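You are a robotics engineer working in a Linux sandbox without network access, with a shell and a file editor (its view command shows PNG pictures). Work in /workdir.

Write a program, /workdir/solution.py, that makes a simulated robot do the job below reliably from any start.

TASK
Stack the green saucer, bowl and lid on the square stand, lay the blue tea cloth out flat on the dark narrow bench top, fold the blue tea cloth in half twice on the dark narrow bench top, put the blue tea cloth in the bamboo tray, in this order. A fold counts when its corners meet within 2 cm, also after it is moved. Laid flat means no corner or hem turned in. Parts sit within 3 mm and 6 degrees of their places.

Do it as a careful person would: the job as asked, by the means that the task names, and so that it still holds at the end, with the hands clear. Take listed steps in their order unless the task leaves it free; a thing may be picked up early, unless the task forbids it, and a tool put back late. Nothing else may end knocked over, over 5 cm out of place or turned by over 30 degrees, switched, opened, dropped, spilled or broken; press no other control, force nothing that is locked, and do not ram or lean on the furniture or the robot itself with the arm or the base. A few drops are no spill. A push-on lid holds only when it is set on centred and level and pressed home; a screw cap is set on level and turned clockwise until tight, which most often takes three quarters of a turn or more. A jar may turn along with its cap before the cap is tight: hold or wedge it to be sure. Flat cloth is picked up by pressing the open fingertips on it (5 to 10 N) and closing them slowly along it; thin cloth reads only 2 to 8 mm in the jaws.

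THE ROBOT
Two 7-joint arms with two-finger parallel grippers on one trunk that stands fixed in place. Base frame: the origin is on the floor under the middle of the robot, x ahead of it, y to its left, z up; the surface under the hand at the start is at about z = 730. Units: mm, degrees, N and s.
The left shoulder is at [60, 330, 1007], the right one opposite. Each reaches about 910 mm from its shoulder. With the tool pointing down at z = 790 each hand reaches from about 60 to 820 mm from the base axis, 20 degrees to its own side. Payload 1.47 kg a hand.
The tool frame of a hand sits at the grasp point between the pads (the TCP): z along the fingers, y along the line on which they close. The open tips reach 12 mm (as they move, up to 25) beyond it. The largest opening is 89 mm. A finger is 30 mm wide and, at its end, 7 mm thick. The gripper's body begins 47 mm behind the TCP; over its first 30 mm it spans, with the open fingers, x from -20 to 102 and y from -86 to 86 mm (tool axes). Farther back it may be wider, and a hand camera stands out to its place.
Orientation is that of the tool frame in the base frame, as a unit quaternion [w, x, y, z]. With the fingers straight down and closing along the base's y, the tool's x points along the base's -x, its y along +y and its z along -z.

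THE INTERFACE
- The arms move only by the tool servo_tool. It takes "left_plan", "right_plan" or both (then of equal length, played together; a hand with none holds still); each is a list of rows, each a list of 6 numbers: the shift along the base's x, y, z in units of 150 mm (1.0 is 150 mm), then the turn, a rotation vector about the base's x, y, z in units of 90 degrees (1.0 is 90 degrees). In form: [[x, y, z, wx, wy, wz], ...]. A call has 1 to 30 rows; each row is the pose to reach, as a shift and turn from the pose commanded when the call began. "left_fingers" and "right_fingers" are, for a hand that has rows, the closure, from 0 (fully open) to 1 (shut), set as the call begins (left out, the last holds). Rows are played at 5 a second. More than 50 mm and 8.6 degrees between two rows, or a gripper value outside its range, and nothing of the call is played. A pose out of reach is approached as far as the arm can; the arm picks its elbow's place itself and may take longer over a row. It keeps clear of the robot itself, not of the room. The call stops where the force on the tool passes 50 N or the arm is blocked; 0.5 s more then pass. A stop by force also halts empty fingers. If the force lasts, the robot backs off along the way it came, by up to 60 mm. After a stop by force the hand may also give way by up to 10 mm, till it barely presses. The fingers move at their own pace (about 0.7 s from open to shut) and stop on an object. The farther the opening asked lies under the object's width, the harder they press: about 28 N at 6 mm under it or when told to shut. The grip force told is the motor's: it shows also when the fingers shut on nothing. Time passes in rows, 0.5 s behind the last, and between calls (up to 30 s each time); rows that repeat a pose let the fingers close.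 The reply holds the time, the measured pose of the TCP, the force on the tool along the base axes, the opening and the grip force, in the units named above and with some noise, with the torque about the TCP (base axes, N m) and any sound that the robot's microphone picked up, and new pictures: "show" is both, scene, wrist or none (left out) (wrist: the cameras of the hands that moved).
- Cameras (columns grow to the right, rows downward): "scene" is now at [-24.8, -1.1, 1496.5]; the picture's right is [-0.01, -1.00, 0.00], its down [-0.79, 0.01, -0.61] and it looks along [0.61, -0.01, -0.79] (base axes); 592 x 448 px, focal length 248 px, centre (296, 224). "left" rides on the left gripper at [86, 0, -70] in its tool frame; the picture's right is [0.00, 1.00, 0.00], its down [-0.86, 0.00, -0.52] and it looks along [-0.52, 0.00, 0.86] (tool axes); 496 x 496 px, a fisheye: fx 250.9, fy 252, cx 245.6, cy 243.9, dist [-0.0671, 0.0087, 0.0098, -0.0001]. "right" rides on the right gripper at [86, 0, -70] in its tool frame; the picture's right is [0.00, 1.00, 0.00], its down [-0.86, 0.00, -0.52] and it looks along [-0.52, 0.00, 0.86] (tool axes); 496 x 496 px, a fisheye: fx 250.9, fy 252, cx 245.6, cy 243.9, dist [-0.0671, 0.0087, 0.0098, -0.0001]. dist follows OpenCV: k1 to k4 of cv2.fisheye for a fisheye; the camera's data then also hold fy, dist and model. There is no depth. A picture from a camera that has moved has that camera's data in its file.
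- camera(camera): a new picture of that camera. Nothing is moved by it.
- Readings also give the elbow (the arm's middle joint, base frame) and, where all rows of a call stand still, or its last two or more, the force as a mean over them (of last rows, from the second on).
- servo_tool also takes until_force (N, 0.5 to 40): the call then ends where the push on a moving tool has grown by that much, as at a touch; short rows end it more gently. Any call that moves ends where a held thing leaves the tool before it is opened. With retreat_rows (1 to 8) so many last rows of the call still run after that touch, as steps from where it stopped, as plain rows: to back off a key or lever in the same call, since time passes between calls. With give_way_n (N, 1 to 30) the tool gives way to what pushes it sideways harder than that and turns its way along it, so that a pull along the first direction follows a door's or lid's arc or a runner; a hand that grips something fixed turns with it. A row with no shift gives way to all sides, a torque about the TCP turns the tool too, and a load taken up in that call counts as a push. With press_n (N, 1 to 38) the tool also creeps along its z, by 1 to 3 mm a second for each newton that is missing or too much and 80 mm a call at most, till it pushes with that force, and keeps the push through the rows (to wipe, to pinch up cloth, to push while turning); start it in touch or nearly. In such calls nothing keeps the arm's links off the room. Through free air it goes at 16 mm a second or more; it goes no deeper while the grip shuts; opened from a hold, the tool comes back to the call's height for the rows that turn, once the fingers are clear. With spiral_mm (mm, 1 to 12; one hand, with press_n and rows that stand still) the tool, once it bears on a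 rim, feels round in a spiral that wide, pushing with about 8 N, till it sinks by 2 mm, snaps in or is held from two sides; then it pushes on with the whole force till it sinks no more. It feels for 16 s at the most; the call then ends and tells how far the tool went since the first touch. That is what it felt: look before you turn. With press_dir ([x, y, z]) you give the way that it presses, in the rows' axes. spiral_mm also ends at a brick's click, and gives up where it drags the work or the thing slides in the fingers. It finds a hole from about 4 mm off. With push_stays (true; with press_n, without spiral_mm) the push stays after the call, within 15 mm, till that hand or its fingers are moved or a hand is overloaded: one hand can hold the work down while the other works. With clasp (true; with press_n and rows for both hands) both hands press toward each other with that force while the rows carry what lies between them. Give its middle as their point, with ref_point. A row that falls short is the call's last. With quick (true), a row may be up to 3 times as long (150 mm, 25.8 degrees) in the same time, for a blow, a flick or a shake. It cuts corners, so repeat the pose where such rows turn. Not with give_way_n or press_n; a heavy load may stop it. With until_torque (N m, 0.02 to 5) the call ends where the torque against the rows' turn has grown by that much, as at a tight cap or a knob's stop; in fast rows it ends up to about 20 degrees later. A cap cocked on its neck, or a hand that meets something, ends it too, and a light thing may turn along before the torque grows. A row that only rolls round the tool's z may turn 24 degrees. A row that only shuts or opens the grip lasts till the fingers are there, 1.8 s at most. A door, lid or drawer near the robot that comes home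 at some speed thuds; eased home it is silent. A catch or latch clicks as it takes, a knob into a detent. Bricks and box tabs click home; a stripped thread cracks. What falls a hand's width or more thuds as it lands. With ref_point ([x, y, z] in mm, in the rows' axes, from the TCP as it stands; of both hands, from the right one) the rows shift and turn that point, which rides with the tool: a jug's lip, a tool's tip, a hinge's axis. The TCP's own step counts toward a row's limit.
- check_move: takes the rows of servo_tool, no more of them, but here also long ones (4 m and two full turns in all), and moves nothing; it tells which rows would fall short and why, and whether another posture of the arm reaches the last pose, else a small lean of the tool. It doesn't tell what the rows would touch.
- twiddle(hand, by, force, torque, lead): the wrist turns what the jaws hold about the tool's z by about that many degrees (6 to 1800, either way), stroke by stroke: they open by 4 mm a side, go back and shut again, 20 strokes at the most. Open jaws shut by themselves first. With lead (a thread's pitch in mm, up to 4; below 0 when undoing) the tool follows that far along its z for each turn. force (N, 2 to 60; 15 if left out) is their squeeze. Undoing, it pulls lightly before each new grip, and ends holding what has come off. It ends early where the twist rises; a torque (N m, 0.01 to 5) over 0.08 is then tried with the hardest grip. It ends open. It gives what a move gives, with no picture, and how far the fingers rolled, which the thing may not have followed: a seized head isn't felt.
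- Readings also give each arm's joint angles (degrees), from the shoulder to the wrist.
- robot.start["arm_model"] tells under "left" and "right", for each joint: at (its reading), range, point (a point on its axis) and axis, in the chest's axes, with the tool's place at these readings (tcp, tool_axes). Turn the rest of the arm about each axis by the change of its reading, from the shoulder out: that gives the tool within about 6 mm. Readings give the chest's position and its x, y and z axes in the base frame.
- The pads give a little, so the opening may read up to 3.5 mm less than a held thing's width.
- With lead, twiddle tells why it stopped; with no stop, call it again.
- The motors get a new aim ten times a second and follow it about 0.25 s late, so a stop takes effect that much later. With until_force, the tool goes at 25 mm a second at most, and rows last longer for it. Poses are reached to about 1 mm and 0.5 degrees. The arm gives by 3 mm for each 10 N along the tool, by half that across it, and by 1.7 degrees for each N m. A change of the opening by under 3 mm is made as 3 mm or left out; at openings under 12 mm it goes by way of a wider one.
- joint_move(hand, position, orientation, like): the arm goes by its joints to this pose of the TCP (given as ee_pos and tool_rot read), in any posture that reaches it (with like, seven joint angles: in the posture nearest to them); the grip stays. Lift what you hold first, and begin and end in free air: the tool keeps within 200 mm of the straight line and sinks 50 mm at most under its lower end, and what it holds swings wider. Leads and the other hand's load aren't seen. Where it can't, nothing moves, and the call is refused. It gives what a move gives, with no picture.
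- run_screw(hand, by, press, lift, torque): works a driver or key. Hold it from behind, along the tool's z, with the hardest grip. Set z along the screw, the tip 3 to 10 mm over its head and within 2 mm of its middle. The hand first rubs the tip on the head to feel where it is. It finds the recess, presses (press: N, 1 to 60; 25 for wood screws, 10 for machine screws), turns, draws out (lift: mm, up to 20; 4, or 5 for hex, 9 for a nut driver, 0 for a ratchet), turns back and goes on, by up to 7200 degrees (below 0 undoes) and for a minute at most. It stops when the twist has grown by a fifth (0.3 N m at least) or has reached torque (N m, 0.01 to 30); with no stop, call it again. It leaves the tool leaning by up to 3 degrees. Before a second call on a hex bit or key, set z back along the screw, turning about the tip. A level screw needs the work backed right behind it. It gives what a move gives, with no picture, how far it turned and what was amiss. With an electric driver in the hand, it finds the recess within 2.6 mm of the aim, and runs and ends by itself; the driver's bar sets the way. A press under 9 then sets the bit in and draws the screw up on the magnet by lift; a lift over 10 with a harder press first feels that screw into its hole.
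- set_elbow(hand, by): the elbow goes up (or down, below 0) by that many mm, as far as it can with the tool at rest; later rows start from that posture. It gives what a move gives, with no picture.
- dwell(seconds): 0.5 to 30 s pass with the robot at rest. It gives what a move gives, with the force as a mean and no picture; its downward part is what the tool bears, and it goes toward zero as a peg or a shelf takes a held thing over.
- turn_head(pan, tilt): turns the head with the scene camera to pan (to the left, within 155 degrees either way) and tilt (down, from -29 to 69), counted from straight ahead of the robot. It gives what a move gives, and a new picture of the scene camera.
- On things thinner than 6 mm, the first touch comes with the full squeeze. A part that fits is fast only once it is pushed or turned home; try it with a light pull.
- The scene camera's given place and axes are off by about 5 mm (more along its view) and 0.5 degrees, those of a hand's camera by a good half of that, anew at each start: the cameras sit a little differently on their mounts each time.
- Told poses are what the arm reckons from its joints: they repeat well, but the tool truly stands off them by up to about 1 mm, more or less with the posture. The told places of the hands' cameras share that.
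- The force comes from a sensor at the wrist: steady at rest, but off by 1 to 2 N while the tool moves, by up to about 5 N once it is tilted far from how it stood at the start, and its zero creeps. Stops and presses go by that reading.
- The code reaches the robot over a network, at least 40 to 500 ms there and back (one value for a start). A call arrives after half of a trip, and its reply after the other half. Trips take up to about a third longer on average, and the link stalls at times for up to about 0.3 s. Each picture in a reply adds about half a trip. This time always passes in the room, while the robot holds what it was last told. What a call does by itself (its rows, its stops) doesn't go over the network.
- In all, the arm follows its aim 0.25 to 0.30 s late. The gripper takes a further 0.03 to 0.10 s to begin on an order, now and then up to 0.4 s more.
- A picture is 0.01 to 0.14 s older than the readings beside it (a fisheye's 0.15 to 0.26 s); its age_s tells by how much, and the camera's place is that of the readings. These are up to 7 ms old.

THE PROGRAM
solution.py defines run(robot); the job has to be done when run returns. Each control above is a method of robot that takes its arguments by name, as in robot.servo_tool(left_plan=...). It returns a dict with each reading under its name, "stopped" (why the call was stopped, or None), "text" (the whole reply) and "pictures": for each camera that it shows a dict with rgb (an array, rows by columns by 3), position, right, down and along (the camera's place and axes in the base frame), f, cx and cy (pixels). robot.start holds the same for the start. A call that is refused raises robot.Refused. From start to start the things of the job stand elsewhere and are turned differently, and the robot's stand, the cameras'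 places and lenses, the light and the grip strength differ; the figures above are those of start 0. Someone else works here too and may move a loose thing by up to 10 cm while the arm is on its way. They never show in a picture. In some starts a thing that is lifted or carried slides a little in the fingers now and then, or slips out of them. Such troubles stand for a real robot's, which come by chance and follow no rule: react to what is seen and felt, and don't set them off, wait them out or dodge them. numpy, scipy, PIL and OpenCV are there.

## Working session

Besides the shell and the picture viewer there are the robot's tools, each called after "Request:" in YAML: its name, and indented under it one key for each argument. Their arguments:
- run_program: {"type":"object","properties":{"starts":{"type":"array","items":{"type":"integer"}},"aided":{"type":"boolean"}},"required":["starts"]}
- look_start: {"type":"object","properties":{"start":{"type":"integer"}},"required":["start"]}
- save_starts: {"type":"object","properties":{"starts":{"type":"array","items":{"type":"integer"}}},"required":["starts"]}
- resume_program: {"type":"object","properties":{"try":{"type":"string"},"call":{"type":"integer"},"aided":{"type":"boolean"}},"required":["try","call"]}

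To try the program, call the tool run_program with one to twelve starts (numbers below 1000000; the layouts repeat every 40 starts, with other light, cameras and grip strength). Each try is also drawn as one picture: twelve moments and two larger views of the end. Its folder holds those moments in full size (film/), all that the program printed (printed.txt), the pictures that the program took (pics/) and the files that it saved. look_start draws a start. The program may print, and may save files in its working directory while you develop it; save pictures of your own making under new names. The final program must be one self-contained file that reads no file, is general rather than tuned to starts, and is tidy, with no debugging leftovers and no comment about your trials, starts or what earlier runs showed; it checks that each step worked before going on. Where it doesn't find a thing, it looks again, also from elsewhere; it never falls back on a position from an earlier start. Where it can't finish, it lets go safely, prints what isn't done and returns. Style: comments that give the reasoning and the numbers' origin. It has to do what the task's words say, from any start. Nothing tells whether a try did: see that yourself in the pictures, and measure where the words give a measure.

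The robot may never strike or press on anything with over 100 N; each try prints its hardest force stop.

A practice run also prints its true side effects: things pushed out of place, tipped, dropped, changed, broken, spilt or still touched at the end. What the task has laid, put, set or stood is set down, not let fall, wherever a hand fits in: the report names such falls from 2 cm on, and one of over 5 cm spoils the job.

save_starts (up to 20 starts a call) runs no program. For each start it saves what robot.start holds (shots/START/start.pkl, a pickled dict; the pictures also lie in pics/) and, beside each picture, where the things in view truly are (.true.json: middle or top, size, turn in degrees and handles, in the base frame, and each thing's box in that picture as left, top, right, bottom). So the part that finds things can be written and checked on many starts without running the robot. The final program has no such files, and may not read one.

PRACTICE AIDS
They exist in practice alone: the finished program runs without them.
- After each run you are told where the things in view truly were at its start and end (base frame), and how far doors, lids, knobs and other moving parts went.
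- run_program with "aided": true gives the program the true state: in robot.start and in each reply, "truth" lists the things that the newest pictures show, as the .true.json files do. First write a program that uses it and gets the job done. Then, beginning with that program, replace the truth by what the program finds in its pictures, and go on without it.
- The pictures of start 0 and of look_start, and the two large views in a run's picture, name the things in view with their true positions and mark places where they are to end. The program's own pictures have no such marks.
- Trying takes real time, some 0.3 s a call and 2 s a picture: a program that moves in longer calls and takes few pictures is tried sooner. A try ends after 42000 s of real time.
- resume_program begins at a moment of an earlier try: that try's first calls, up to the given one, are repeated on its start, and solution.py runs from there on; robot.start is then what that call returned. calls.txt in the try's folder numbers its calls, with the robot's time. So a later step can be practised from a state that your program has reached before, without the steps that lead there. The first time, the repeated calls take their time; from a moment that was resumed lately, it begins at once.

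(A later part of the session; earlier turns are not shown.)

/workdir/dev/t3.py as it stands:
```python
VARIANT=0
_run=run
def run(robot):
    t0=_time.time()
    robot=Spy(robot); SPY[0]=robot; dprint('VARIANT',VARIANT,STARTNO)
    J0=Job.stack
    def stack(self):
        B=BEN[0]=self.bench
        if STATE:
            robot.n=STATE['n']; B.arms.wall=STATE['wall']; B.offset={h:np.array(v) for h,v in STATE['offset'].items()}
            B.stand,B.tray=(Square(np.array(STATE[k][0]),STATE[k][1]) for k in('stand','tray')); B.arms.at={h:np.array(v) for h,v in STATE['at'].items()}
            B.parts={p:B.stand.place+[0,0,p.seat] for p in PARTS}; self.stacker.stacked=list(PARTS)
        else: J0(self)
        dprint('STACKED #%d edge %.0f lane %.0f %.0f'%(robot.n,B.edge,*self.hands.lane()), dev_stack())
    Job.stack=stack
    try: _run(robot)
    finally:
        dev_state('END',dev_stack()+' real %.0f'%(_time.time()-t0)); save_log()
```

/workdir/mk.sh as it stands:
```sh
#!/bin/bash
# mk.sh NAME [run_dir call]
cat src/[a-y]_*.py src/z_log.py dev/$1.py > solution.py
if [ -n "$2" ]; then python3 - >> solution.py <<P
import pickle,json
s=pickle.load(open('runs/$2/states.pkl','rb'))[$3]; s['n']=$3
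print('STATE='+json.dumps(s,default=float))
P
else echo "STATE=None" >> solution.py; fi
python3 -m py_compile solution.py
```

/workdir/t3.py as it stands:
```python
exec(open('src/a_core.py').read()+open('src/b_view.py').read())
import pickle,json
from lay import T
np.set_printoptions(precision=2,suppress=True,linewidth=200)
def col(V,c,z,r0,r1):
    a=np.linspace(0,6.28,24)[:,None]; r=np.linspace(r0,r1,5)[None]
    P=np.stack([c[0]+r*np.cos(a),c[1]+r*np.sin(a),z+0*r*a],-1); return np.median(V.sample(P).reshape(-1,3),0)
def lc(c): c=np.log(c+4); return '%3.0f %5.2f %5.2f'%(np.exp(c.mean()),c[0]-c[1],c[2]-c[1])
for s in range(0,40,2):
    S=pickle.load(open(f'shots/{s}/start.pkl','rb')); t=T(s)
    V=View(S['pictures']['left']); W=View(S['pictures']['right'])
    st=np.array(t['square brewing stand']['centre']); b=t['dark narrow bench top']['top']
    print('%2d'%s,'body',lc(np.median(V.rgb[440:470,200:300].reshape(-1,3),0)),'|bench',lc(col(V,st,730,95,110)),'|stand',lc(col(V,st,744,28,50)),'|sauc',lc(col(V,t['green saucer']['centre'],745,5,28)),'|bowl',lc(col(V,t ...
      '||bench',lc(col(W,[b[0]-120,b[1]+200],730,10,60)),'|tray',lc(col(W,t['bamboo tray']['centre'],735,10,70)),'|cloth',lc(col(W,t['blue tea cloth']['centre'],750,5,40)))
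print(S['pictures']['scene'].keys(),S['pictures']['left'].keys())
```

View /workdir/v/q3.png

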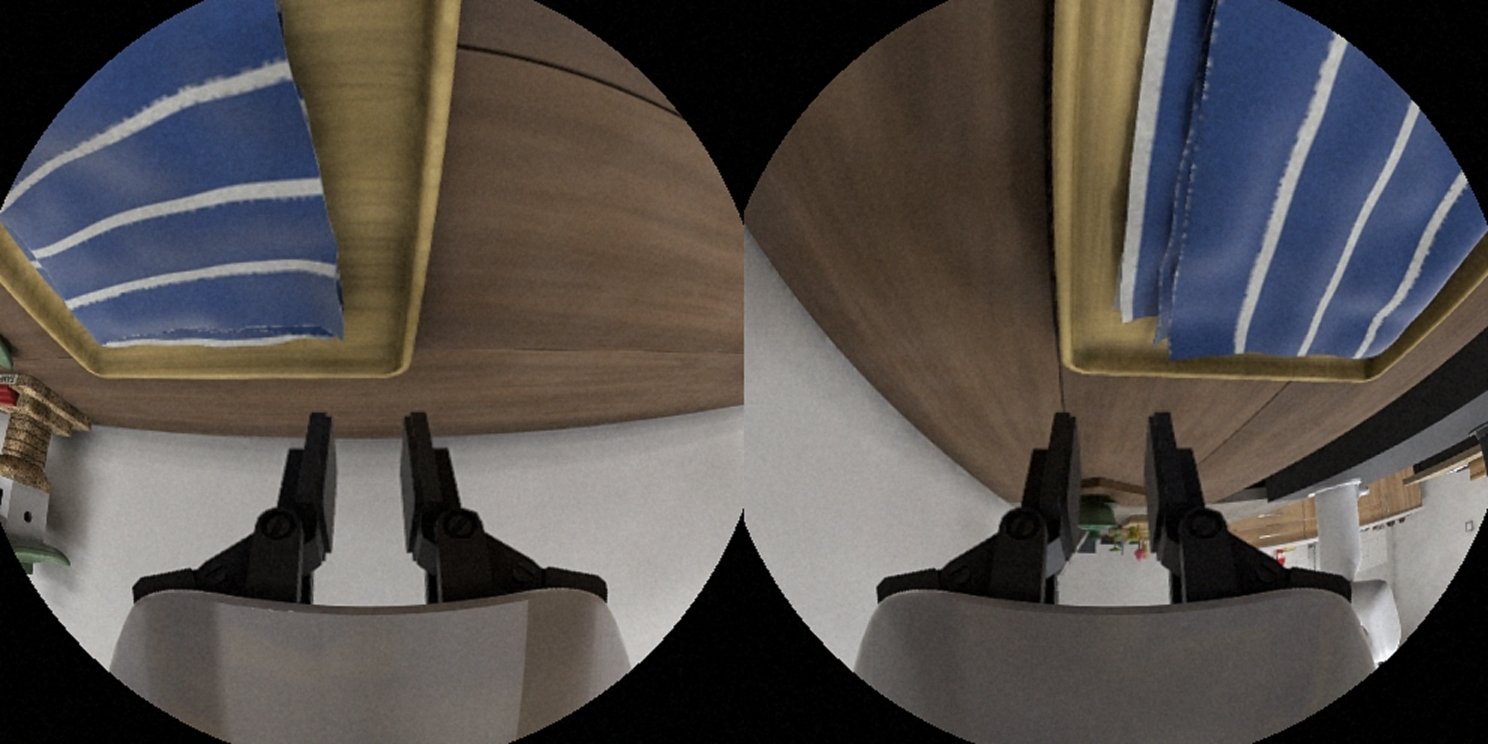

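```bash
cd /workdir && (echo "LENIENT[0]=True; LIMIT[:]=[3300,6]"; cat dev/t3.py) > dev/t4.py && ./mk.sh t4
```

```text
(no output)
```

Request:
run_program:
  starts: [401,405,406,409,411,414,422,424,427,432,435,439]
  aided: true

```text
start 401: the program ran to its end; ended at 704 s after 342 calls; force stops 0; side effects: none; picture: runs/099_start401/film.png
truly, at the start (base frame, mm): square brewing stand middle [482.0, 231.0, 737.0], turned -56.0 degrees; green saucer middle [543.0, 388.0, 739.0], turned 115.0 degrees; brewing bowl middle [338.0, 314.0, 753.0], turned 161.0 degrees; brewing bowl lid middle [320.0, 195.0, 743.0], turned -113.0 degrees; blue tea cloth middle [406.0, 14.0, 746.0], its own corners [[394.0, -30.0, 731.0], [380.0, 67.0, 732.0], [483.0, 100.0, 731.0], [424.0, -120.0, 731.0]], 35% lying open; dark narrow bench top top [424.0, -265.0, 730.0], turned -90.0 degrees; cloth tray top [400.0, -255.0, 735.0], turned -90.0 degrees; bamboo tray middle [400.0, -255.0, 739.0], turned -90.0 degrees; upper lantern storey middle [310.0, -455.0, 750.0], turned -90.0 degrees
truly, at the end (base frame, mm): square brewing stand middle [482.0, 231.0, 737.0], turned -56.0 degrees; green saucer middle [482.0, 230.0, 748.0], turned 117.0 degrees; brewing bowl middle [482.0, 231.0, 767.0], turned 159.0 degrees; brewing bowl lid middle [482.0, 231.0, 797.0], turned -123.0 degrees; blue tea cloth middle [399.0, -253.0, 738.0], its own corners [[463.0, -188.0, 745.0], [462.0, -187.0, 737.0], [462.0, -187.0, 736.0], [456.0, -187.0, 750.0]], 27% lying open; dark narrow bench top top [424.0, -265.0, 730.0], turned -90.0 degrees; cloth tray top [400.0, -255.0, 735.0], turned -90.0 degrees; upper lantern storey middle [310.0, -455.0, 750.0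], turned -90.0 degrees; lotus bud middle [327.0, 712.0, 796.0], turned -90.0 degrees; large lantern roof middle [435.0, -500.0, 753.0], turned -90.0 degrees; finished pagoda lantern middle [577.0, -530.0, 869.0], turned -90.0 degrees; bamboo tray middle [400.0, -255.0, 739.0], turned -90.0 degrees; lantern floor middle [310.0, -555.0, 745.0], turned -90.0 degrees; small pink petal middle [258.0, 731.0, 769.0], turned 0.0 degrees; small pink petal middle [188.0, 697.0, 769.0], turned 0.0 degrees; brass incense cup middle [403.0, 770.0, 739.0], turned -90.0 degrees
Spreading the cloth: the fingers caught nothing; looking again.
The job is done.

start 405: the program ran to its end; ended at 664 s after 291 calls; force stops 0; side effects: none; picture: runs/099_start405/film.png
truly, at the start (base frame, mm): square brewing stand middle [564.0, 241.0, 737.0], turned 133.0 degrees; green saucer middle [523.0, 412.0, 739.0], turned -14.0 degrees; brewing bowl middle [396.0, 398.0, 753.0], turned -38.0 degrees; brewing bowl lid middle [372.0, 276.0, 743.0], turned -160.0 degrees; blue tea cloth middle [547.0, -3.0, 748.0], its own corners [[526.0, -46.0, 733.0], [513.0, 74.0, 731.0], [614.0, 91.0, 731.0], [568.0, -135.0, 731.0]], 35% lying open; dark narrow bench top top [524.0, -265.0, 730.0], turned -90.0 degrees; cloth tray top [500.0, -255.0, 735.0], turned -90.0 degrees; bamboo tray middle [500.0, -255.0, 739.0], turned -90.0 degrees
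truly, at the end (base frame, mm): square brewing stand middle [564.0, 241.0, 737.0], turned 133.0 degrees; green saucer middle [564.0, 240.0, 748.0], turned -64.0 degrees; brewing bowl middle [565.0, 241.0, 767.0], turned -38.0 degrees; brewing bowl lid middle [565.0, 241.0, 797.0], turned -160.0 degrees; blue tea cloth middle [500.0, -257.0, 738.0], its own corners [[566.0, -189.0, 738.0], [565.0, -192.0, 737.0], [563.0, -193.0, 736.0], [558.0, -183.0, 739.0]], 26% lying open; dark narrow bench top top [524.0, -265.0, 730.0], turned -90.0 degrees; cloth tray top [500.0, -255.0, 735.0], turned -90.0 degrees; upper lantern storey middle [410.0, -455.0, 750.0], turned -90.0 degrees; lotus bud middle [427.0, 712.0, 796.0], turned -90.0 degrees; bamboo tray middle [500.0, -255.0, 739.0], turned -90.0 degrees; lantern floor middle [410.0, -555.0, 745.0], turned -90.0 degrees; large lantern roof middle [535.0, -500.0, 753.0], turned -90.0 degrees; small pink petal middle [288.0, 697.0, 769.0], turned 0.0 degrees; small pink petal middle [358.0, 731.0, 769.0], turned 0.0 degrees; finished pagoda lantern middle [677.0, -530.0, 869.0], turned -90.0 degrees; small pink petal middle [288.0, 765.0, 769.0], turned 0.0 degrees
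The job is done.

start 406: the program ran to its end; ended at 1008 s after 400 calls; force stops 0; side effects: none; picture: runs/099_start406/film.png
truly, at the start (base frame, mm): square brewing stand middle [621.0, 270.0, 737.0], turned 74.0 degrees; green saucer middle [609.0, 428.0, 739.0], turned 171.0 degrees; brewing bowl middle [466.0, 370.0, 753.0], turned -72.0 degrees; brewing bowl lid middle [477.0, 158.0, 743.0], turned -143.0 degrees; blue tea cloth middle [649.0, 62.0, 751.0], its own corners [[614.0, 22.0, 731.0], [609.0, 139.0, 731.0], [636.0, 106.0, 773.0], [679.0, -36.0, 731.0]], 25% lying open; dark narrow bench top top [624.0, -265.0, 730.0], turned -90.0 degrees; cloth tray top [600.0, -255.0, 735.0], turned -90.0 degrees; bamboo tray middle [600.0, -255.0, 739.0], turned -90.0 degrees; upper lantern storey middle [510.0, -455.0, 750.0], turned -90.0 degrees
truly, at the end (base frame, mm): square brewing stand middle [621.0, 270.0, 737.0], turned 74.0 degrees; green saucer middle [621.0, 270.0, 748.0], turned 166.0 degrees; brewing bowl middle [621.0, 270.0, 767.0], turned -72.0 degrees; brewing bowl lid middle [621.0, 271.0, 797.0], turned -143.0 degrees; blue tea cloth middle [584.0, 35.0, 732.0], its own corners [[693.0, 159.0, 736.0], [703.0, -114.0, 732.0], [430.0, -78.0, 731.0], [497.0, 165.0, 741.0]], 90% lying open; dark narrow bench top top [624.0, -265.0, 730.0], turned -90.0 degrees; cloth tray top [600.0, -255.0, 735.0], turned -90.0 degrees; upper lantern storey middle [510.0, -455.0, 750.0], turned -90.0 degrees; lotus bud middle [527.0, 712.0, 796.0], turned -90.0 degrees; small pink petal middle [388.0, 697.0, 769.0], turned 0.0 degrees; lantern floor middle [510.0, -555.0, 745.0], turned -90.0 degrees; small pink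 petal middle [458.0, 731.0, 769.0], turned 0.0 degrees; small pink petal middle [388.0, 765.0, 769.0], turned 0.0 degrees; bamboo tray middle [600.0, -255.0, 739.0], turned -90.0 degrees; large lantern roof middle [635.0, -500.0, 753.0], turned -90.0 degrees; petal rack middle [453.0, 765.0, 740.0], turned -90.0 degrees
Stopping: dev bound.
Not done: lay the cloth flat; fold the cloth twice; put the cloth in the tray.

start 409: the program ran to its end; ended at 629 s after 304 calls; force stops 0; side effects: none; picture: runs/099_start409/film.png
truly, at the start (base frame, mm): square brewing stand middle [678.0, 211.0, 737.0], turned 95.0 degrees; green saucer middle [724.0, 374.0, 739.0], turned -124.0 degrees; brewing bowl middle [523.0, 362.0, 753.0], turned 172.0 degrees; brewing bowl lid middle [522.0, 214.0, 743.0], turned 133.0 degrees; blue tea cloth middle [675.0, 5.0, 747.0], its own corners [[670.0, -41.0, 731.0], [666.0, 62.0, 731.0], [746.0, 94.0, 731.0], [693.0, -123.0, 731.0]], 31% lying open; dark narrow bench top top [624.0, -265.0, 730.0], turned -90.0 degrees; cloth tray top [600.0, -255.0, 735.0], turned -90.0 degrees; bamboo tray middle [600.0, -255.0, 739.0], turned -90.0 degrees; upper lantern storey middle [510.0, -455.0, 750.0], turned -90.0 degrees
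truly, at the end (base frame, mm): square brewing stand middle [678.0, 211.0, 737.0], turned 95.0 degrees; green saucer middle [679.0, 211.0, 748.0], turned -124.0 degrees; brewing bowl middle [678.0, 211.0, 767.0], turned 168.0 degrees; brewing bowl lid middle [678.0, 211.0, 797.0], turned 133.0 degrees; blue tea cloth middle [602.0, -258.0, 738.0], its own corners [[660.0, -188.0, 739.0], [666.0, -193.0, 738.0], [668.0, -194.0, 736.0], [661.0, -195.0, 736.0]], 27% lying open; dark narrow bench top top [624.0, -265.0, 730.0], turned -90.0 degrees; cloth tray top [600.0, -255.0, 735.0], turned -90.0 degrees; upper lantern storey middle [510.0, -455.0, 750.0], turned -90.0 degrees; small pink petal middle [388.0, 697.0, 769.0], turned 0.0 degrees; lantern floor middle [510.0, -555.0, 745.0], turned -90.0 degrees; small pink petal middle [458.0, 731.0, 769.0], turned 0.0 degrees; small pink petal middle [388.0, 765.0, 769.0], turned 0.0 degrees; bamboo tray middle [600.0, -255.0, 739.0], turned -90.0 degrees; large lantern roof middle [635.0, -500.0, 753.0], turned -90.0 degrees; petal rack middle [453.0, 765.0, 740.0], turned -90.0 degrees; small pink petal middle [458.0, 799.0, 769.0], turned 0.0 degrees
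The job is done.

start 411: the program ran to its end; ended at 668 s after 308 calls; force stops 0; side effects: none; picture: runs/099_start411/film.png
truly, at the start (base frame, mm): square brewing stand middle [723.0, 255.0, 737.0], turned 80.0 degrees; green saucer middle [719.0, 441.0, 739.0], turned 27.0 degrees; brewing bowl middle [514.0, 250.0, 753.0], turned 79.0 degrees; brewing bowl lid middle [472.0, 349.0, 743.0], turned 113.0 degrees; blue tea cloth middle [715.0, -17.0, 747.0], its own corners [[718.0, -65.0, 731.0], [691.0, 45.0, 731.0], [784.0, 66.0, 731.0], [745.0, -142.0, 731.0]], 30% lying open; dark narrow bench top top [624.0, -265.0, 730.0], turned -90.0 degrees; cloth tray top [600.0, -255.0, 735.0], turned -90.0 degrees; bamboo tray middle [600.0, -255.0, 739.0], turned -90.0 degrees; upper lantern storey middle [510.0, -455.0, 750.0], turned -90.0 degrees
truly, at the end (base frame, mm): square brewing stand middle [723.0, 255.0, 737.0], turned 80.0 degrees; green saucer middle [722.0, 254.0, 748.0], turned 27.0 degrees; brewing bowl middle [722.0, 255.0, 767.0], turned 80.0 degrees; brewing bowl lid middle [721.0, 255.0, 797.0], turned 113.0 degrees; blue tea cloth middle [601.0, -260.0, 738.0], its own corners [[670.0, -196.0, 736.0], [662.0, -196.0, 736.0], [659.0, -189.0, 738.0], [665.0, -192.0, 737.0]], 27% lying open; dark narrow bench top top [624.0, -265.0, 730.0], turned -90.0 degrees; cloth tray top [600.0, -255.0, 735.0], turned -90.0 degrees; upper lantern storey middle [510.0, -455.0, 750.0], turned -90.0 degrees; small pink petal middle [388.0, 697.0, 769.0], turned 0.0 degrees; lantern floor middle [510.0, -555.0, 745.0], turned -90.0 degrees; small pink petal middle [458.0, 731.0, 769.0], turned 0.0 degrees; small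 pink petal middle [388.0, 765.0, 769.0], turned 0.0 degrees; bamboo tray middle [600.0, -255.0, 739.0], turned -90.0 degrees; large lantern roof middle [635.0, -500.0, 753.0], turned -90.0 degrees; petal rack middle [453.0, 765.0, 740.0], turned -90.0 degrees; small pink petal middle [458.0, 799.0, 769.0], turned 0.0 degrees
The job is done.

start 414: the program ran to its end; ended at 644 s after 291 calls; force stops 0; side effects: none; picture: runs/099_start414/film.png
truly, at the start (base frame, mm): square brewing stand middle [450.0, 235.0, 737.0], turned 70.0 degrees; green saucer middle [540.0, 384.0, 739.0], turned -53.0 degrees; brewing bowl middle [341.0, 385.0, 753.0], turned 80.0 degrees; brewing bowl lid middle [280.0, 249.0, 743.0], turned 8.0 degrees; blue tea cloth middle [492.0, 17.0, 746.0], its own corners [[465.0, -48.0, 731.0], [453.0, 80.0, 732.0], [569.0, 110.0, 737.0], [497.0, -109.0, 731.0]], 34% lying open; dark narrow bench top top [424.0, -265.0, 730.0], turned -90.0 degrees; cloth tray top [400.0, -255.0, 735.0], turned -90.0 degrees; bamboo tray middle [400.0, -255.0, 739.0], turned -90.0 degrees
truly, at the end (base frame, mm): square brewing stand middle [450.0, 235.0, 737.0], turned 70.0 degrees; green saucer middle [450.0, 235.0, 748.0], turned -13.0 degrees; brewing bowl middle [450.0, 236.0, 767.0], turned 80.0 degrees; brewing bowl lid middle [451.0, 237.0, 797.0], turned 8.0 degrees; blue tea cloth middle [400.0, -253.0, 738.0], its own corners [[464.0, -186.0, 738.0], [466.0, -188.0, 737.0], [465.0, -187.0, 736.0], [458.0, -184.0, 738.0]], 27% lying open; dark narrow bench top top [424.0, -265.0, 730.0], turned -90.0 degrees; cloth tray top [400.0, -255.0, 735.0], turned -90.0 degrees; upper lantern storey middle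 [310.0, -455.0, 750.0], turned -90.0 degrees; lotus bud middle [327.0, 713.0, 796.0], turned -90.0 degrees; large lantern roof middle [435.0, -500.0, 753.0], turned -90.0 degrees; finished pagoda lantern middle [578.0, -530.0, 869.0], turned -90.0 degrees; bamboo tray middle [400.0, -255.0, 739.0], turned -90.0 degrees; lantern floor middle [310.0, -555.0, 745.0], turned -90.0 degrees; small pink petal middle [258.0, 731.0, 769.0], turned 0.0 degrees; small pink petal middle [188.0, 697.0, 769.0], turned 0.0 degrees; brass incense cup middle [403.0, 770.0, 739.0], turned -90.0 degrees
The job is done.

start 422: the program ran to its end; ended at 697 s after 323 calls; force stops 0; side effects: none; picture: runs/099_start422/film.png
truly, at the start (base frame, mm): square brewing stand middle [596.0, 267.0, 737.0], turned 0.0 degrees; green saucer middle [550.0, 438.0, 739.0], turned 115.0 degrees; brewing bowl middle [390.0, 368.0, 753.0], turned -15.0 degrees; brewing bowl lid middle [392.0, 137.0, 743.0], turned -140.0 degrees; blue tea cloth middle [548.0, 68.0, 747.0], its own corners [[555.0, 22.0, 731.0], [527.0, 125.0, 730.0], [627.0, 147.0, 731.0], [572.0, -47.0, 731.0]], 30% lying open; dark narrow bench top top [524.0, -215.0, 730.0], turned -90.0 degrees; cloth tray top [500.0, -205.0, 735.0], turned -90.0 degrees; bamboo tray middle [500.0, -205.0, 739.0], turned -90.0 degrees; upper lantern storey middle [410.0, -405.0, 750.0], turned -90.0 degrees
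truly, at the end (base frame, mm): square brewing stand middle [596.0, 267.0, 737.0], turned 0.0 degrees; green saucer middle [595.0, 268.0, 748.0], turned 115.0 degrees; brewing bowl middle [595.0, 268.0, 767.0], turned -14.0 degrees; brewing bowl lid middle [596.0, 268.0, 797.0], turned -142.0 degrees; blue tea cloth middle [502.0, -207.0, 738.0], its own corners [[573.0, -144.0, 737.0], [565.0, -145.0, 736.0], [565.0, -143.0, 746.0], [567.0, -143.0, 746.0]], 27% lying open; dark narrow bench top top [524.0, -215.0, 730.0], turned -90.0 degrees; cloth tray top [500.0, -205.0, 735.0], turned -90.0 degrees; upper lantern storey middle [410.0, -405.0, 750.0], turned -90.0 degrees; lantern floor middle [410.0, -505.0, 745.0], turned -90.0 degrees; large lantern roof middle [535.0, -450.0, 753.0], turned -90.0 degrees; lotus bud middle [427.0, 763.0, 796.0], turned -90.0 degrees; bamboo tray middle [500.0, -205.0, 739.0], turned -90.0 degrees; finished pagoda lantern middle [678.0, -480.0, 869.0], turned -90.0 degrees; frog finial middle [400.0, -620.0, 746.0], turned -90.0 degrees; small pink petal middle [288.0, 747.0, 769.0], turned 0.0 degrees; small pink petal middle [358.0, 781.0, 769.0], turned 0.0 degrees
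Spreading the cloth: the fingers caught nothing; looking again.
The job is done.

start 424: the program ran to its end; ended at 860 s after 396 calls; force stops 0; side effects: none; picture: runs/099_start424/film.png
truly, at the start (base frame, mm): square brewing stand middle [552.0, 317.0, 737.0], turned -94.0 degrees; green saucer middle [524.0, 444.0, 739.0], turned -89.0 degrees; brewing bowl middle [399.0, 212.0, 753.0], turned 102.0 degrees; brewing bowl lid middle [378.0, 525.0, 743.0], turned -104.0 degrees; blue tea cloth middle [584.0, 110.0, 746.0], its own corners [[559.0, 56.0, 734.0], [560.0, 182.0, 731.0], [652.0, 202.0, 733.0], [604.0, -18.0, 731.0]], 32% lying open; dark narrow bench top top [524.0, -165.0, 730.0], turned -90.0 degrees; cloth tray top [500.0, -155.0, 735.0], turned -90.0 degrees; bamboo tray middle [500.0, -155.0, 739.0], turned -90.0 degrees; lotus bud middle [427.0, 812.0, 796.0], turned -90.0 degrees
truly, at the end (base frame, mm): square brewing stand middle [552.0, 317.0, 737.0], turned -94.0 degrees; green saucer middle [552.0, 317.0, 748.0], turned -90.0 degrees; brewing bowl middle [552.0, 317.0, 767.0], turned 102.0 degrees; brewing bowl lid middle [552.0, 316.0, 797.0], turned -103.0 degrees; blue tea cloth middle [505.0, -157.0, 738.0], its own corners [[575.0, -96.0, 738.0], [566.0, -95.0, 736.0], [567.0, -90.0, 739.0], [574.0, -95.0, 739.0]], 27% lying open; dark narrow bench top top [524.0, -165.0, 730.0], turned -90.0 degrees; cloth tray top [500.0, -155.0, 735.0], turned -90.0 degrees; upper lantern storey middle [410.0, -355.0, 750.0], turned -90.0 degrees; lantern floor middle [410.0, -455.0, 745.0], turned -90.0 degrees; large lantern roof middle [535.0, -400.0, 753.0], turned -90.0 degrees; frog finial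 middle [400.0, -570.0, 746.0], turned -90.0 degrees; finished pagoda lantern middle [677.0, -430.0, 869.0], turned -90.0 degrees; lantern plinth middle [539.0, -580.0, 748.0], turned -90.0 degrees; lotus bud middle [427.0, 812.0, 796.0], turned -90.0 degrees; bamboo tray middle [500.0, -155.0, 739.0], turned -90.0 degrees; small pink petal middle [288.0, 797.0, 769.0], turned 0.0 degrees
The job is done.

start 427: the program ran to its end; ended at 284 s after 148 calls; force stops 0; side effects: none; picture: runs/099_start427/film.png
truly, at the start (base frame, mm): square brewing stand middle [726.0, 199.0, 737.0], turned -67.0 degrees; green saucer middle [768.0, 401.0, 739.0], turned 50.0 degrees; brewing bowl middle [622.0, 358.0, 753.0], turned -130.0 degrees; brewing bowl lid middle [569.0, 234.0, 743.0], turned -73.0 degrees; blue tea cloth middle [777.0, 60.0, 745.0], its own corners [[768.0, 8.0, 731.0], [742.0, 120.0, 731.0], [881.0, 114.0, 731.0], [794.0, -67.0, 731.0]], 30% lying open; dark narrow bench top top [724.0, -265.0, 730.0], turned -90.0 degrees; cloth tray top [700.0, -255.0, 735.0], turned -90.0 degrees; bamboo tray middle [700.0, -255.0, 739.0], turned -90.0 degrees; upper lantern storey middle [610.0, -455.0, 750.0], turned -90.0 degrees; large lantern roof middle [735.0, -500.0, 753.0], turned -90.0 degrees; lantern floor middle [610.0, -555.0, 745.0], turned -90.0 degrees
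truly, at the end (base frame, mm): square brewing stand middle [726.0, 199.0, 737.0], turned -67.0 degrees; green saucer middle [725.0, 198.0, 748.0], turned 45.0 degrees; brewing bowl middle [725.0, 200.0, 767.0], turned -131.0 degrees; brewing bowl lid middle [721.0, 275.0, 753.0], turned -76.0 degrees; blue tea cloth middle [777.0, 60.0, 745.0], its own corners [[768.0, 8.0, 731.0], [742.0, 120.0, 731.0], [881.0, 114.0, 731.0], [794.0, -67.0, 731.0]], 30% lying open; dark narrow bench top top [724.0, -265.0, 730.0], turned -90.0 degrees; cloth tray top [700.0, -255.0, 735.0], turned -90.0 degrees; small pink petal middle [488.0, 697.0, 769.0], turned 0.0 degrees; upper lantern storey middle [610.0, -455.0, 750.0], turned -90.0 degrees; lotus bud middle [627.0, 713.0, 796.0], turned -90.0 degrees; small pink petal middle [488.0, 765.0, 769.0], turned 0.0 degrees; small pink petal middle [558.0, 731.0, 769.0], turned 0.0 degrees; lantern floor middle [610.0, -555.0, 745.0], turned -90.0 degrees; petal rack middle [553.0, 765.0, 740.0], turned -90.0 degrees; small pink petal middle [558.0, 799.0, 769.0], turned 0.0 degrees; small pink petal middle [488.0, 833.0, 769.0], turned 0.0 degrees
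Stopping: the lid could not be centred on the stand.
Not done: stack the tea set; lay the cloth flat; fold the cloth twice; put the cloth in the tray.

start 432: the program ran to its end; ended at 670 s after 302 calls; force stops 0; side effects: none; picture: runs/099_start432/film.png
truly, at the start (base frame, mm): square brewing stand middle [548.0, 199.0, 737.0], turned 180.0 degrees; green saucer middle [670.0, 455.0, 739.0], turned -135.0 degrees; brewing bowl middle [524.0, 510.0, 753.0], turned 169.0 degrees; brewing bowl lid middle [522.0, 413.0, 743.0], turned 60.0 degrees; blue tea cloth middle [741.0, 97.0, 746.0], its own corners [[746.0, 45.0, 731.0], [696.0, 150.0, 731.0], [823.0, 196.0, 731.0], [768.0, -33.0, 731.0]], 36% lying open; dark narrow bench top top [674.0, -165.0, 730.0], turned -90.0 degrees; cloth tray top [650.0, -155.0, 735.0], turned -90.0 degrees; bamboo tray middle [650.0, -155.0, 739.0], turned -90.0 degrees; upper lantern storey middle [560.0, -355.0, 750.0], turned -90.0 degrees; lantern floor middle [560.0, -455.0, 745.0], turned -90.0 degrees; large lantern roof middle [685.0, -400.0, 753.0], turned -90.0 degrees
truly, at the end (base frame, mm): square brewing stand middle [550.0, 198.0, 737.0], turned -180.0 degrees; green saucer middle [550.0, 198.0, 748.0], turned -135.0 degrees; brewing bowl middle [550.0, 198.0, 767.0], turned 170.0 degrees; brewing bowl lid middle [550.0, 199.0, 797.0], turned 59.0 degrees; blue tea cloth middle [652.0, -158.0, 738.0], its own corners [[718.0, -87.0, 737.0], [716.0, -96.0, 737.0], [716.0, -94.0, 736.0], [711.0, -84.0, 738.0]], 27% lying open; dark narrow bench top top [674.0, -165.0, 730.0], turned -90.0 degrees; cloth tray top [650.0, -155.0, 735.0], turned -90.0 degrees; upper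 lantern storey middle [560.0, -355.0, 750.0], turned -90.0 degrees; lantern floor middle [560.0, -455.0, 745.0], turned -90.0 degrees; frog finial middle [550.0, -570.0, 746.0], turned -90.0 degrees; small pink petal middle [438.0, 797.0, 769.0], turned 0.0 degrees; large lantern roof middle [685.0, -400.0, 753.0], turned -90.0 degrees; small pink petal middle [508.0, 831.0, 769.0], turned 0.0 degrees; bamboo tray middle [650.0, -155.0, 739.0], turned -90.0 degrees; red candle middle [560.0, -690.0, 742.0], turned -90.0 degrees; small pink petal middle [438.0, 865.0, 769.0], turned 0.0 degrees
The job is done.

start 435: the program ran to its end; ended at 956 s after 396 calls; force stops 0; side effects: none; picture: runs/099_start435/film.png
truly, at the start (base frame, mm): square brewing stand middle [365.0, 161.0, 737.0], turned 158.0 degrees; green saucer middle [505.0, 395.0, 739.0], turned -130.0 degrees; brewing bowl middle [338.0, 474.0, 753.0], turned 42.0 degrees; brewing bowl lid middle [362.0, 310.0, 743.0], turned 84.0 degrees; blue tea cloth middle [571.0, 38.0, 747.0], its own corners [[573.0, -5.0, 731.0], [548.0, 92.0, 731.0], [624.0, 138.0, 731.0], [610.0, -95.0, 731.0]], 35% lying open; dark narrow bench top top [474.0, -215.0, 730.0], turned -90.0 degrees; cloth tray top [450.0, -205.0, 735.0], turned -90.0 degrees; bamboo tray middle [450.0, -205.0, 739.0], turned -90.0 degrees; upper lantern storey middle [360.0, -405.0, 750.0], turned -90.0 degrees
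truly, at the end (base frame, mm): square brewing stand middle [362.0, 162.0, 737.0], turned 157.0 degrees; green saucer middle [361.0, 162.0, 748.0], turned -131.0 degrees; brewing bowl middle [361.0, 163.0, 767.0], turned 41.0 degrees; brewing bowl lid middle [361.0, 162.0, 797.0], turned 83.0 degrees; blue tea cloth middle [451.0, -211.0, 738.0], its own corners [[520.0, -148.0, 736.0], [511.0, -147.0, 736.0], [513.0, -141.0, 736.0], [516.0, -146.0, 736.0]], 27% lying open; dark narrow bench top top [474.0, -215.0, 730.0], turned -90.0 degrees; cloth tray top [450.0, -205.0, 735.0], turned -90.0 degrees; upper lantern storey middle [360.0, -405.0, 750.0], turned -90.0 degrees; large lantern roof middle [485.0, -450.0, 753.0], turned -90.0 degrees; lantern floor middle [360.0, -505.0, 745.0], turned -90.0 degrees; finished pagoda lantern middle [627.0, -480.0, 869.0], turned -90.0 degrees; lotus bud middle [377.0, 762.0, 796.0], turned -90.0 degrees; bamboo tray middle [450.0, -205.0, 739.0], turned -90.0 degrees; frog finial middle [350.0, -620.0, 746.0], turned -90.0 degrees; lantern plinth middle [489.0, -630.0, 748.0], turned -90.0 degrees; small pink petal middle [238.0, 747.0, 769.0], turned 0.0 degrees
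The job is done.

start 439: the program ran to its end; ended at 572 s after 279 calls; force stops 0; side effects: none; picture: runs/099_start439/film.png
truly, at the start (base frame, mm): square brewing stand middle [695.0, 348.0, 737.0], turned -97.0 degrees; green saucer middle [672.0, 503.0, 739.0], turned 41.0 degrees; brewing bowl middle [527.0, 422.0, 753.0], turned 80.0 degrees; brewing bowl lid middle [565.0, 306.0, 743.0], turned 63.0 degrees; blue tea cloth middle [630.0, 101.0, 746.0], its own corners [[649.0, 57.0, 731.0], [596.0, 138.0, 731.0], [636.0, 213.0, 732.0], [714.0, 0.0, 731.0]], 32% lying open; dark narrow bench top top [624.0, -165.0, 730.0], turned -90.0 degrees; cloth tray top [600.0, -155.0, 735.0], turned -90.0 degrees; bamboo tray middle [600.0, -155.0, 739.0], turned -90.0 degrees; upper lantern storey middle [510.0, -355.0, 750.0], turned -90.0 degrees
truly, at the end (base frame, mm): square brewing stand middle [695.0, 348.0, 737.0], turned -97.0 degrees; green saucer middle [695.0, 348.0, 748.0], turned 41.0 degrees; brewing bowl middle [695.0, 349.0, 767.0], turned 80.0 degrees; brewing bowl lid middle [694.0, 349.0, 797.0], turned 63.0 degrees; blue tea cloth middle [603.0, -160.0, 738.0], its own corners [[669.0, -91.0, 737.0], [673.0, -100.0, 737.0], [670.0, -104.0, 736.0], [669.0, -101.0, 736.0]], 27% lying open; dark narrow bench top top [624.0, -165.0, 730.0], turned -90.0 degrees; cloth tray top [600.0, -155.0, 735.0], turned -90.0 degrees; upper lantern storey middle [510.0, -355.0, 750.0], turned -90.0 degrees; lantern floor middle [510.0, -455.0, 745.0], turned -90.0 degrees; frog finial middle [500.0, -570.0, 746.0], turned -90.0 degrees; large lantern roof middle [635.0, -400.0, 753.0], turned -90.0 degrees; small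 pink petal middle [388.0, 797.0, 769.0], turned 0.0 degrees; lotus bud middle [527.0, 813.0, 796.0], turned -90.0 degrees; bamboo tray middle [600.0, -155.0, 739.0], turned -90.0 degrees; lantern plinth middle [640.0, -580.0, 748.0], turned -90.0 degrees; small pink petal middle [458.0, 831.0, 769.0], turned 0.0 degrees
The job is done.
```

```bash
cd /workdir && cp cand_092.py solution.py && for d in runs/099_*; do echo == $d; grep -E "tip  |pulled|!!|\[[0-9]+\] |END" $d/dev.txt | sed 's/gap [0-9. ]*|//' | cut -c1-260; done
```

```text
== runs/099_start401
   [32] stopped in row 5 (left hand): the held thing left the tool; the commanded pose is now the measured one
   pulled None [(array([-1., -1., -0.,  0.,  0.,  0.]), [0.4, -1.5, 3.1]), (array([-0.,  1., -0., -0.,  0., -0.]), [-1.5, 0.3, 5.4])]
  !! the fingers caught nothing
 #274 tip      464,-83,1 465,-81,14 465,-82,16 463,-83,1 top17 op0.25 SPREAD 15.2 h 14.4 back 8.4 = 16.7 slant 1.57 sees [247. 245.]
 #276 tip      464,-83,1 465,-81,14 465,-82,16 463,-83,1 top17 op0.25 SPREAD 15.2 h 13.1 back 4.6 = 13.9 slant 1.52 sees [248. 245.]
 #328 tip      463,-188,15 462,-187,7 462,-187,6 456,-187,20 top21 op0.27 SPREAD 15.2 h 13.8 back 5.8 = 15.0 slant 1.59 sees [246. 249.]
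 #331 tip      463,-188,15 462,-187,7 462,-187,6 456,-187,20 top21 op0.27 SPREAD 15.2 h 16.8 back 7.3 = 18.3 slant 1.66 sees [247. 249.]
 #342 END      463,-188,15 462,-187,7 462,-187,6 456,-187,20 top21 op0.27 SPREAD 15.2 stack 1.0/0 0.0/0 0.0/0 real 1134
== runs/099_start405
   pulled None [(array([ 0., -1., -0.,  0.,  0., -0.]), [-0.7, -1.1, 4.4]), (array([-1., -0., -0., -0., -0., -0.]), [-0.8, -0.2, 2.2])]
 #218 tip      565,-78,2 566,-76,2 565,-74,3 562,-79,1 top14 op0.27 SPREAD 6.2 h -1.5 back 8.0 = 8.1 slant 1.37 sees [247. 248.]
 #220 tip      565,-78,2 566,-76,2 565,-74,3 562,-79,1 top14 op0.27 SPREAD 6.2 h -0.8 back 5.3 = 5.3 slant 1.35 sees [246. 247.]
 #277 tip      566,-189,8 565,-192,7 563,-193,6 558,-183,9 top19 op0.26 SPREAD 11.6 h 2.9 back 6.9 = 7.5 slant 1.46 sees [246. 252.]
 #280 tip      566,-189,8 565,-192,7 563,-193,6 558,-183,9 top19 op0.26 SPREAD 11.6 h 3.8 back 7.9 = 8.7 slant 1.50 sees [245. 253.]
 #291 END      566,-189,8 565,-192,7 563,-193,6 558,-183,9 top19 op0.26 SPREAD 11.6 stack 1.0/0 1.0/0 1.0/0 real 1074
== runs/099_start406
   pulled None [(array([ 0., -1., -1.,  0.,  0.,  0.]), [-0.2, -1.2, 3.7]), (array([ 0.,  0., -1., -0.,  0.,  0.]), [-0.2, 0.6, 4.6])]
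   pulled None [(array([ 2., -1.,  0.,  0.,  0., -0.]), [2.4, 0.2, 5.2]), (array([-2., -2.,  4.,  0., -0., -1.]), [-1.0, -0.9, 2.8])]
   pulled None [(array([ 1., -0., -1., -0.,  0., -0.]), [1.5, 0.9, 4.9]), (array([-1.,  0.,  1.,  0., -0.,  0.]), [-2.2, -1.6, 3.9])]
   pulled None [(array([ 0., -1.,  0., -0., -0., -0.]), [-1.3, -1.4, 4.7]), (array([-0.,  2., -1.,  0., -0., -0.]), [0.3, 2.3, 3.0])]
   pulled None [(array([ 1., -3., -0.,  0.,  0., -0.]), [0.8, -2.7, 4.9]), (array([-0.,  3.,  0.,  0.,  0.,  0.]), [1.1, 3.3, 3.8])]
 #400 END      693,159,6 703,-114,2 430,-78,1 497,165,11 top14 op0.90 L 273 275 252 196 D 354 347 stack 0.0/0 0.0/0 1.0/0 real 1824
== runs/099_start409
   pulled None [(array([ 0., -2.,  0.,  0.,  0., -0.]), [-0.3, -0.8, 4.9]), (array([-1., -0., -0.,  0.,  0.,  0.]), [-0.3, 0.6, 2.6])]
 #243 tip      675,-79,1 672,-83,2 675,-79,11 668,-81,7 top12 op0.26 SPREAD 10.3 h 6.8 back 5.7 = 8.9 slant 1.45 sees [240. 251.]
 #245 tip      675,-79,1 672,-83,2 675,-79,11 668,-81,7 top12 op0.26 SPREAD 10.3 h 5.0 back 9.0 = 10.3 slant 1.48 sees [244. 250.]
 #290 tip      660,-188,9 666,-193,8 668,-194,6 661,-195,6 top20 op0.27 SPREAD 10.4 h 4.4 back 11.5 = 12.3 slant 1.51 sees [245. 253.]
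 #293 tip      660,-188,9 666,-193,8 668,-194,6 661,-195,6 top20 op0.27 SPREAD 10.4 h 3.8 back 10.5 = 11.2 slant 1.49 sees [245. 254.]
 #304 END      660,-188,9 666,-193,8 668,-194,6 661,-195,6 top20 op0.27 SPREAD 10.4 stack 1.0/0 0.0/0 0.0/0 real 1092
== runs/099_start411
   pulled None [(array([ 1., -0.,  0., -0.,  0., -0.]), [0.0, -1.6, 3.2]), (array([-0.,  1., -0.,  0.,  0.,  0.]), [-1.7, -0.3, 4.9])]
 #235 tip      673,-61,5 664,-60,6 666,-63,1 666,-64,2 top12 op0.27 SPREAD 9.1 h 1.9 back 4.0 = 4.4 slant 1.34 sees [240. 248.]
 #237 tip      673,-61,5 664,-60,6 666,-63,1 666,-64,2 top12 op0.27 SPREAD 9.1 h -0.3 back 5.0 = 5.0 slant 1.41 sees [243. 248.]
 #294 tip      670,-196,6 662,-196,6 659,-189,8 665,-192,7 top18 op0.27 SPREAD 13.2 h 1.4 back 9.8 = 9.9 slant 1.48 sees [243. 252.]
 #297 tip      670,-196,6 662,-196,6 659,-189,8 665,-192,7 top18 op0.27 SPREAD 13.2 h 3.4 back 10.9 = 11.4 slant 1.46 sees [243. 252.]
 #308 END      670,-196,6 662,-196,6 659,-189,8 665,-192,7 top18 op0.27 SPREAD 13.2 stack 1.4/0 1.0/0 2.0/0 real 1148
== runs/099_start414
   pulled None [(array([-0., -1.,  0., -0.,  0., -0.]), [-0.1, -0.9, 3.3]), (array([-0., -0.,  0.,  0.,  0.,  0.]), [-0.6, 0.8, 3.2])]
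 #224 tip      467,-78,2 472,-76,2 472,-76,3 467,-76,1 top16 op0.26 SPREAD 5.5 h -0.2 back 6.4 = 6.4 slant 1.39 sees [245. 249.]
 #226 tip      467,-78,2 472,-76,2 472,-76,3 467,-76,1 top16 op0.26 SPREAD 5.5 h -1.3 back 5.3 = 5.5 slant 1.38 sees [244. 250.]
 #277 tip      464,-186,8 466,-188,7 465,-187,6 458,-184,8 top21 op0.27 SPREAD 9.0 h -0.4 back 6.0 = 6.0 slant 1.40 sees [243. 254.]
 #280 tip      464,-186,8 466,-188,7 465,-187,6 458,-184,8 top21 op0.27 SPREAD 9.0 h 3.4 back 12.9 = 13.3 slant 1.47 sees [243. 255.]
 #291 END      464,-186,8 466,-188,7 465,-187,6 458,-184,8 top21 op0.27 SPREAD 9.0 stack 0.0/0 1.0/0 2.2/0 real 1090
== runs/099_start422
   pulled None [(array([ 0., -1.,  0.,  0.,  0., -0.]), [-0.1, -0.9, 4.2]), (array([-0.,  0., -0., -0.,  0., -0.]), [-1.4, -0.2, 4.3])]
  !! the fingers caught nothing
 #250 tip      567,-31,1 558,-30,7 566,-27,1 563,-31,1 top12 op0.27 SPREAD 10.9 h 1.3 back 15.5 = 15.6 slant 1.50 sees [248. 250.]
 #252 tip      567,-31,1 558,-30,7 566,-27,1 563,-31,1 top12 op0.27 SPREAD 10.9 h -1.7 back 5.0 = 5.3 slant 1.39 sees [246. 250.]
 #309 tip      573,-144,7 565,-145,6 565,-143,16 567,-143,16 top18 op0.27 SPREAD 12.1 h 8.8 back 8.9 = 12.5 slant 1.56 sees [247. 254.]
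 #312 tip      573,-144,7 565,-145,6 565,-143,16 567,-143,16 top18 op0.27 SPREAD 12.1 h 11.5 back 8.7 = 14.4 slant 1.56 sees [246. 252.]
 #323 END      573,-144,7 565,-145,6 565,-143,16 567,-143,16 top18 op0.27 SPREAD 12.1 stack 1.4/0 1.4/0 1.0/0 real 1217
== runs/099_start424
   pulled None [(array([ 0., -1.,  0., -0.,  0., -0.]), [-1.4, -0.9, 6.7]), (array([-0.,  1., -0.,  0.,  0.,  0.]), [-0.8, 0.2, 3.3])]
 #323 tip      570,14,2 560,14,10 571,17,1 570,15,1 top17 op0.26 SPREAD 14.5 h 3.1 back 18.4 = 18.7 slant 1.41 sees [242. 248.]
 #325 tip      570,14,2 560,14,10 571,17,1 570,15,1 top17 op0.26 SPREAD 14.5 h 1.8 back 15.4 = 15.5 slant 1.41 sees [246. 246.]
 #382 tip      575,-96,8 566,-95,6 567,-90,9 574,-95,9 top22 op0.27 SPREAD 10.0 h 4.5 back 12.4 = 13.2 slant 1.47 sees [245. 250.]
 #385 tip      575,-96,8 566,-95,6 567,-90,9 574,-95,9 top22 op0.27 SPREAD 10.0 h 3.7 back 12.0 = 12.6 slant 1.43 sees [244. 250.]
 #396 END      575,-96,8 566,-95,6 567,-90,9 574,-95,9 top22 op0.27 SPREAD 10.0 stack 0.0/0 0.0/0 1.0/0 real 1544
== runs/099_start427
   [74] stopped in row 8 (left hand): the held thing left the tool; the commanded pose is now the measured one
 #148 END      768,8,1 742,120,1 881,114,1 794,-67,1 top54 op0.30 stack 1.4/0 1.4/0 76.2/22 real 245
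== runs/099_start432
   pulled None [(array([-0., -0.,  0., -0.,  0., -0.]), [-0.2, -0.4, 3.7]), (array([-0.,  0.,  0.,  0.,  0.,  0.]), [-1.1, -0.6, 4.0])]
 #221 tip      714,11,2 714,14,4 715,12,6 714,11,1 top15 op0.27 SPREAD 5.2 h 3.2 back 3.0 = 4.4 slant 1.09 sees [223. 254.]
 #223 tip      714,11,2 714,14,4 715,12,6 714,11,1 top15 op0.27 SPREAD 5.2 h 1.0 back 5.3 = 5.4 slant 1.36 sees [246. 243.]
 #280 tip      718,-87,7 716,-96,7 716,-94,6 711,-84,8 top20 op0.27 SPREAD 13.0 h 5.3 back 8.0 = 9.6 slant 1.43 sees [244. 247.]
 #283 tip      718,-87,7 716,-96,7 716,-94,6 711,-84,8 top20 op0.27 SPREAD 13.0 h 2.6 back 6.5 = 7.0 slant 1.38 sees [243. 247.]
 #302 END      718,-87,7 716,-96,7 716,-94,6 711,-84,8 top20 op0.27 SPREAD 13.0 stack 0.0/0 0.0/0 1.0/0 real 1068
== runs/099_start435
   pulled None [(array([-0., -1., -0.,  0.,  0., -0.]), [-0.8, -0.9, 4.5]), (array([ 0.,  0.,  0., -0.,  0.,  0.]), [-0.1, 1.0, 4.4])]
 #327 tip      523,-29,10 509,-29,17 522,-31,1 518,-30,2 top18 op0.26 SPREAD 20.7 h 9.8 back 19.2 = 21.5 slant 1.59 sees [244. 246.]
 #329 tip      523,-29,10 509,-29,17 522,-31,1 518,-30,2 top18 op0.26 SPREAD 20.7 h 6.6 back 4.2 = 7.8 slant 1.44 sees [244. 247.]
 #374 tip      520,-148,6 511,-147,6 513,-141,6 516,-146,6 top18 op0.27 SPREAD 9.9 h 1.7 back 12.6 = 12.8 slant 1.41 sees [242. 250.]
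 #377 tip      520,-148,6 511,-147,6 513,-141,6 516,-146,6 top18 op0.27 SPREAD 9.9 h 4.6 back 13.1 = 13.9 slant 1.44 sees [242. 251.]
 #396 END      520,-148,6 511,-147,6 513,-141,6 516,-146,6 top18 op0.27 SPREAD 9.9 stack 1.0/0 1.4/0 1.0/0 real 1697
== runs/099_start439
   pulled None [(array([ 0., -1., -0.,  0.,  0.,  0.]), [-0.7, -0.8, 3.7]), (array([-0.,  1.,  0.,  0.,  0.,  0.]), [0.1, 1.0, 3.5])]
 #218 tip      663,31,1 661,32,2 658,34,3 654,30,5 top20 op0.25 SPREAD 9.9 h -0.4 back 11.7 = 11.7 slant 1.17 sees [233. 258.]
 #220 tip      663,31,1 661,32,2 658,34,3 654,30,5 top20 op0.25 SPREAD 9.9 h -0.6 back 4.5 = 4.6 slant 1.40 sees [246. 249.]
 #265 tip      669,-91,7 673,-100,7 670,-104,6 669,-101,6 top25 op0.27 SPREAD 13.1 h 2.2 back 6.0 = 6.4 slant 1.44 sees [248. 253.]
 #268 tip      669,-91,7 673,-100,7 670,-104,6 669,-101,6 top25 op0.27 SPREAD 13.1 h 5.9 back 8.1 = 10.1 slant 1.51 sees [248. 253.]
 #279 END      669,-91,7 673,-100,7 670,-104,6 669,-101,6 top25 op0.27 SPREAD 13.1 stack 0.0/0 1.0/0 1.4/0 real 1026
```

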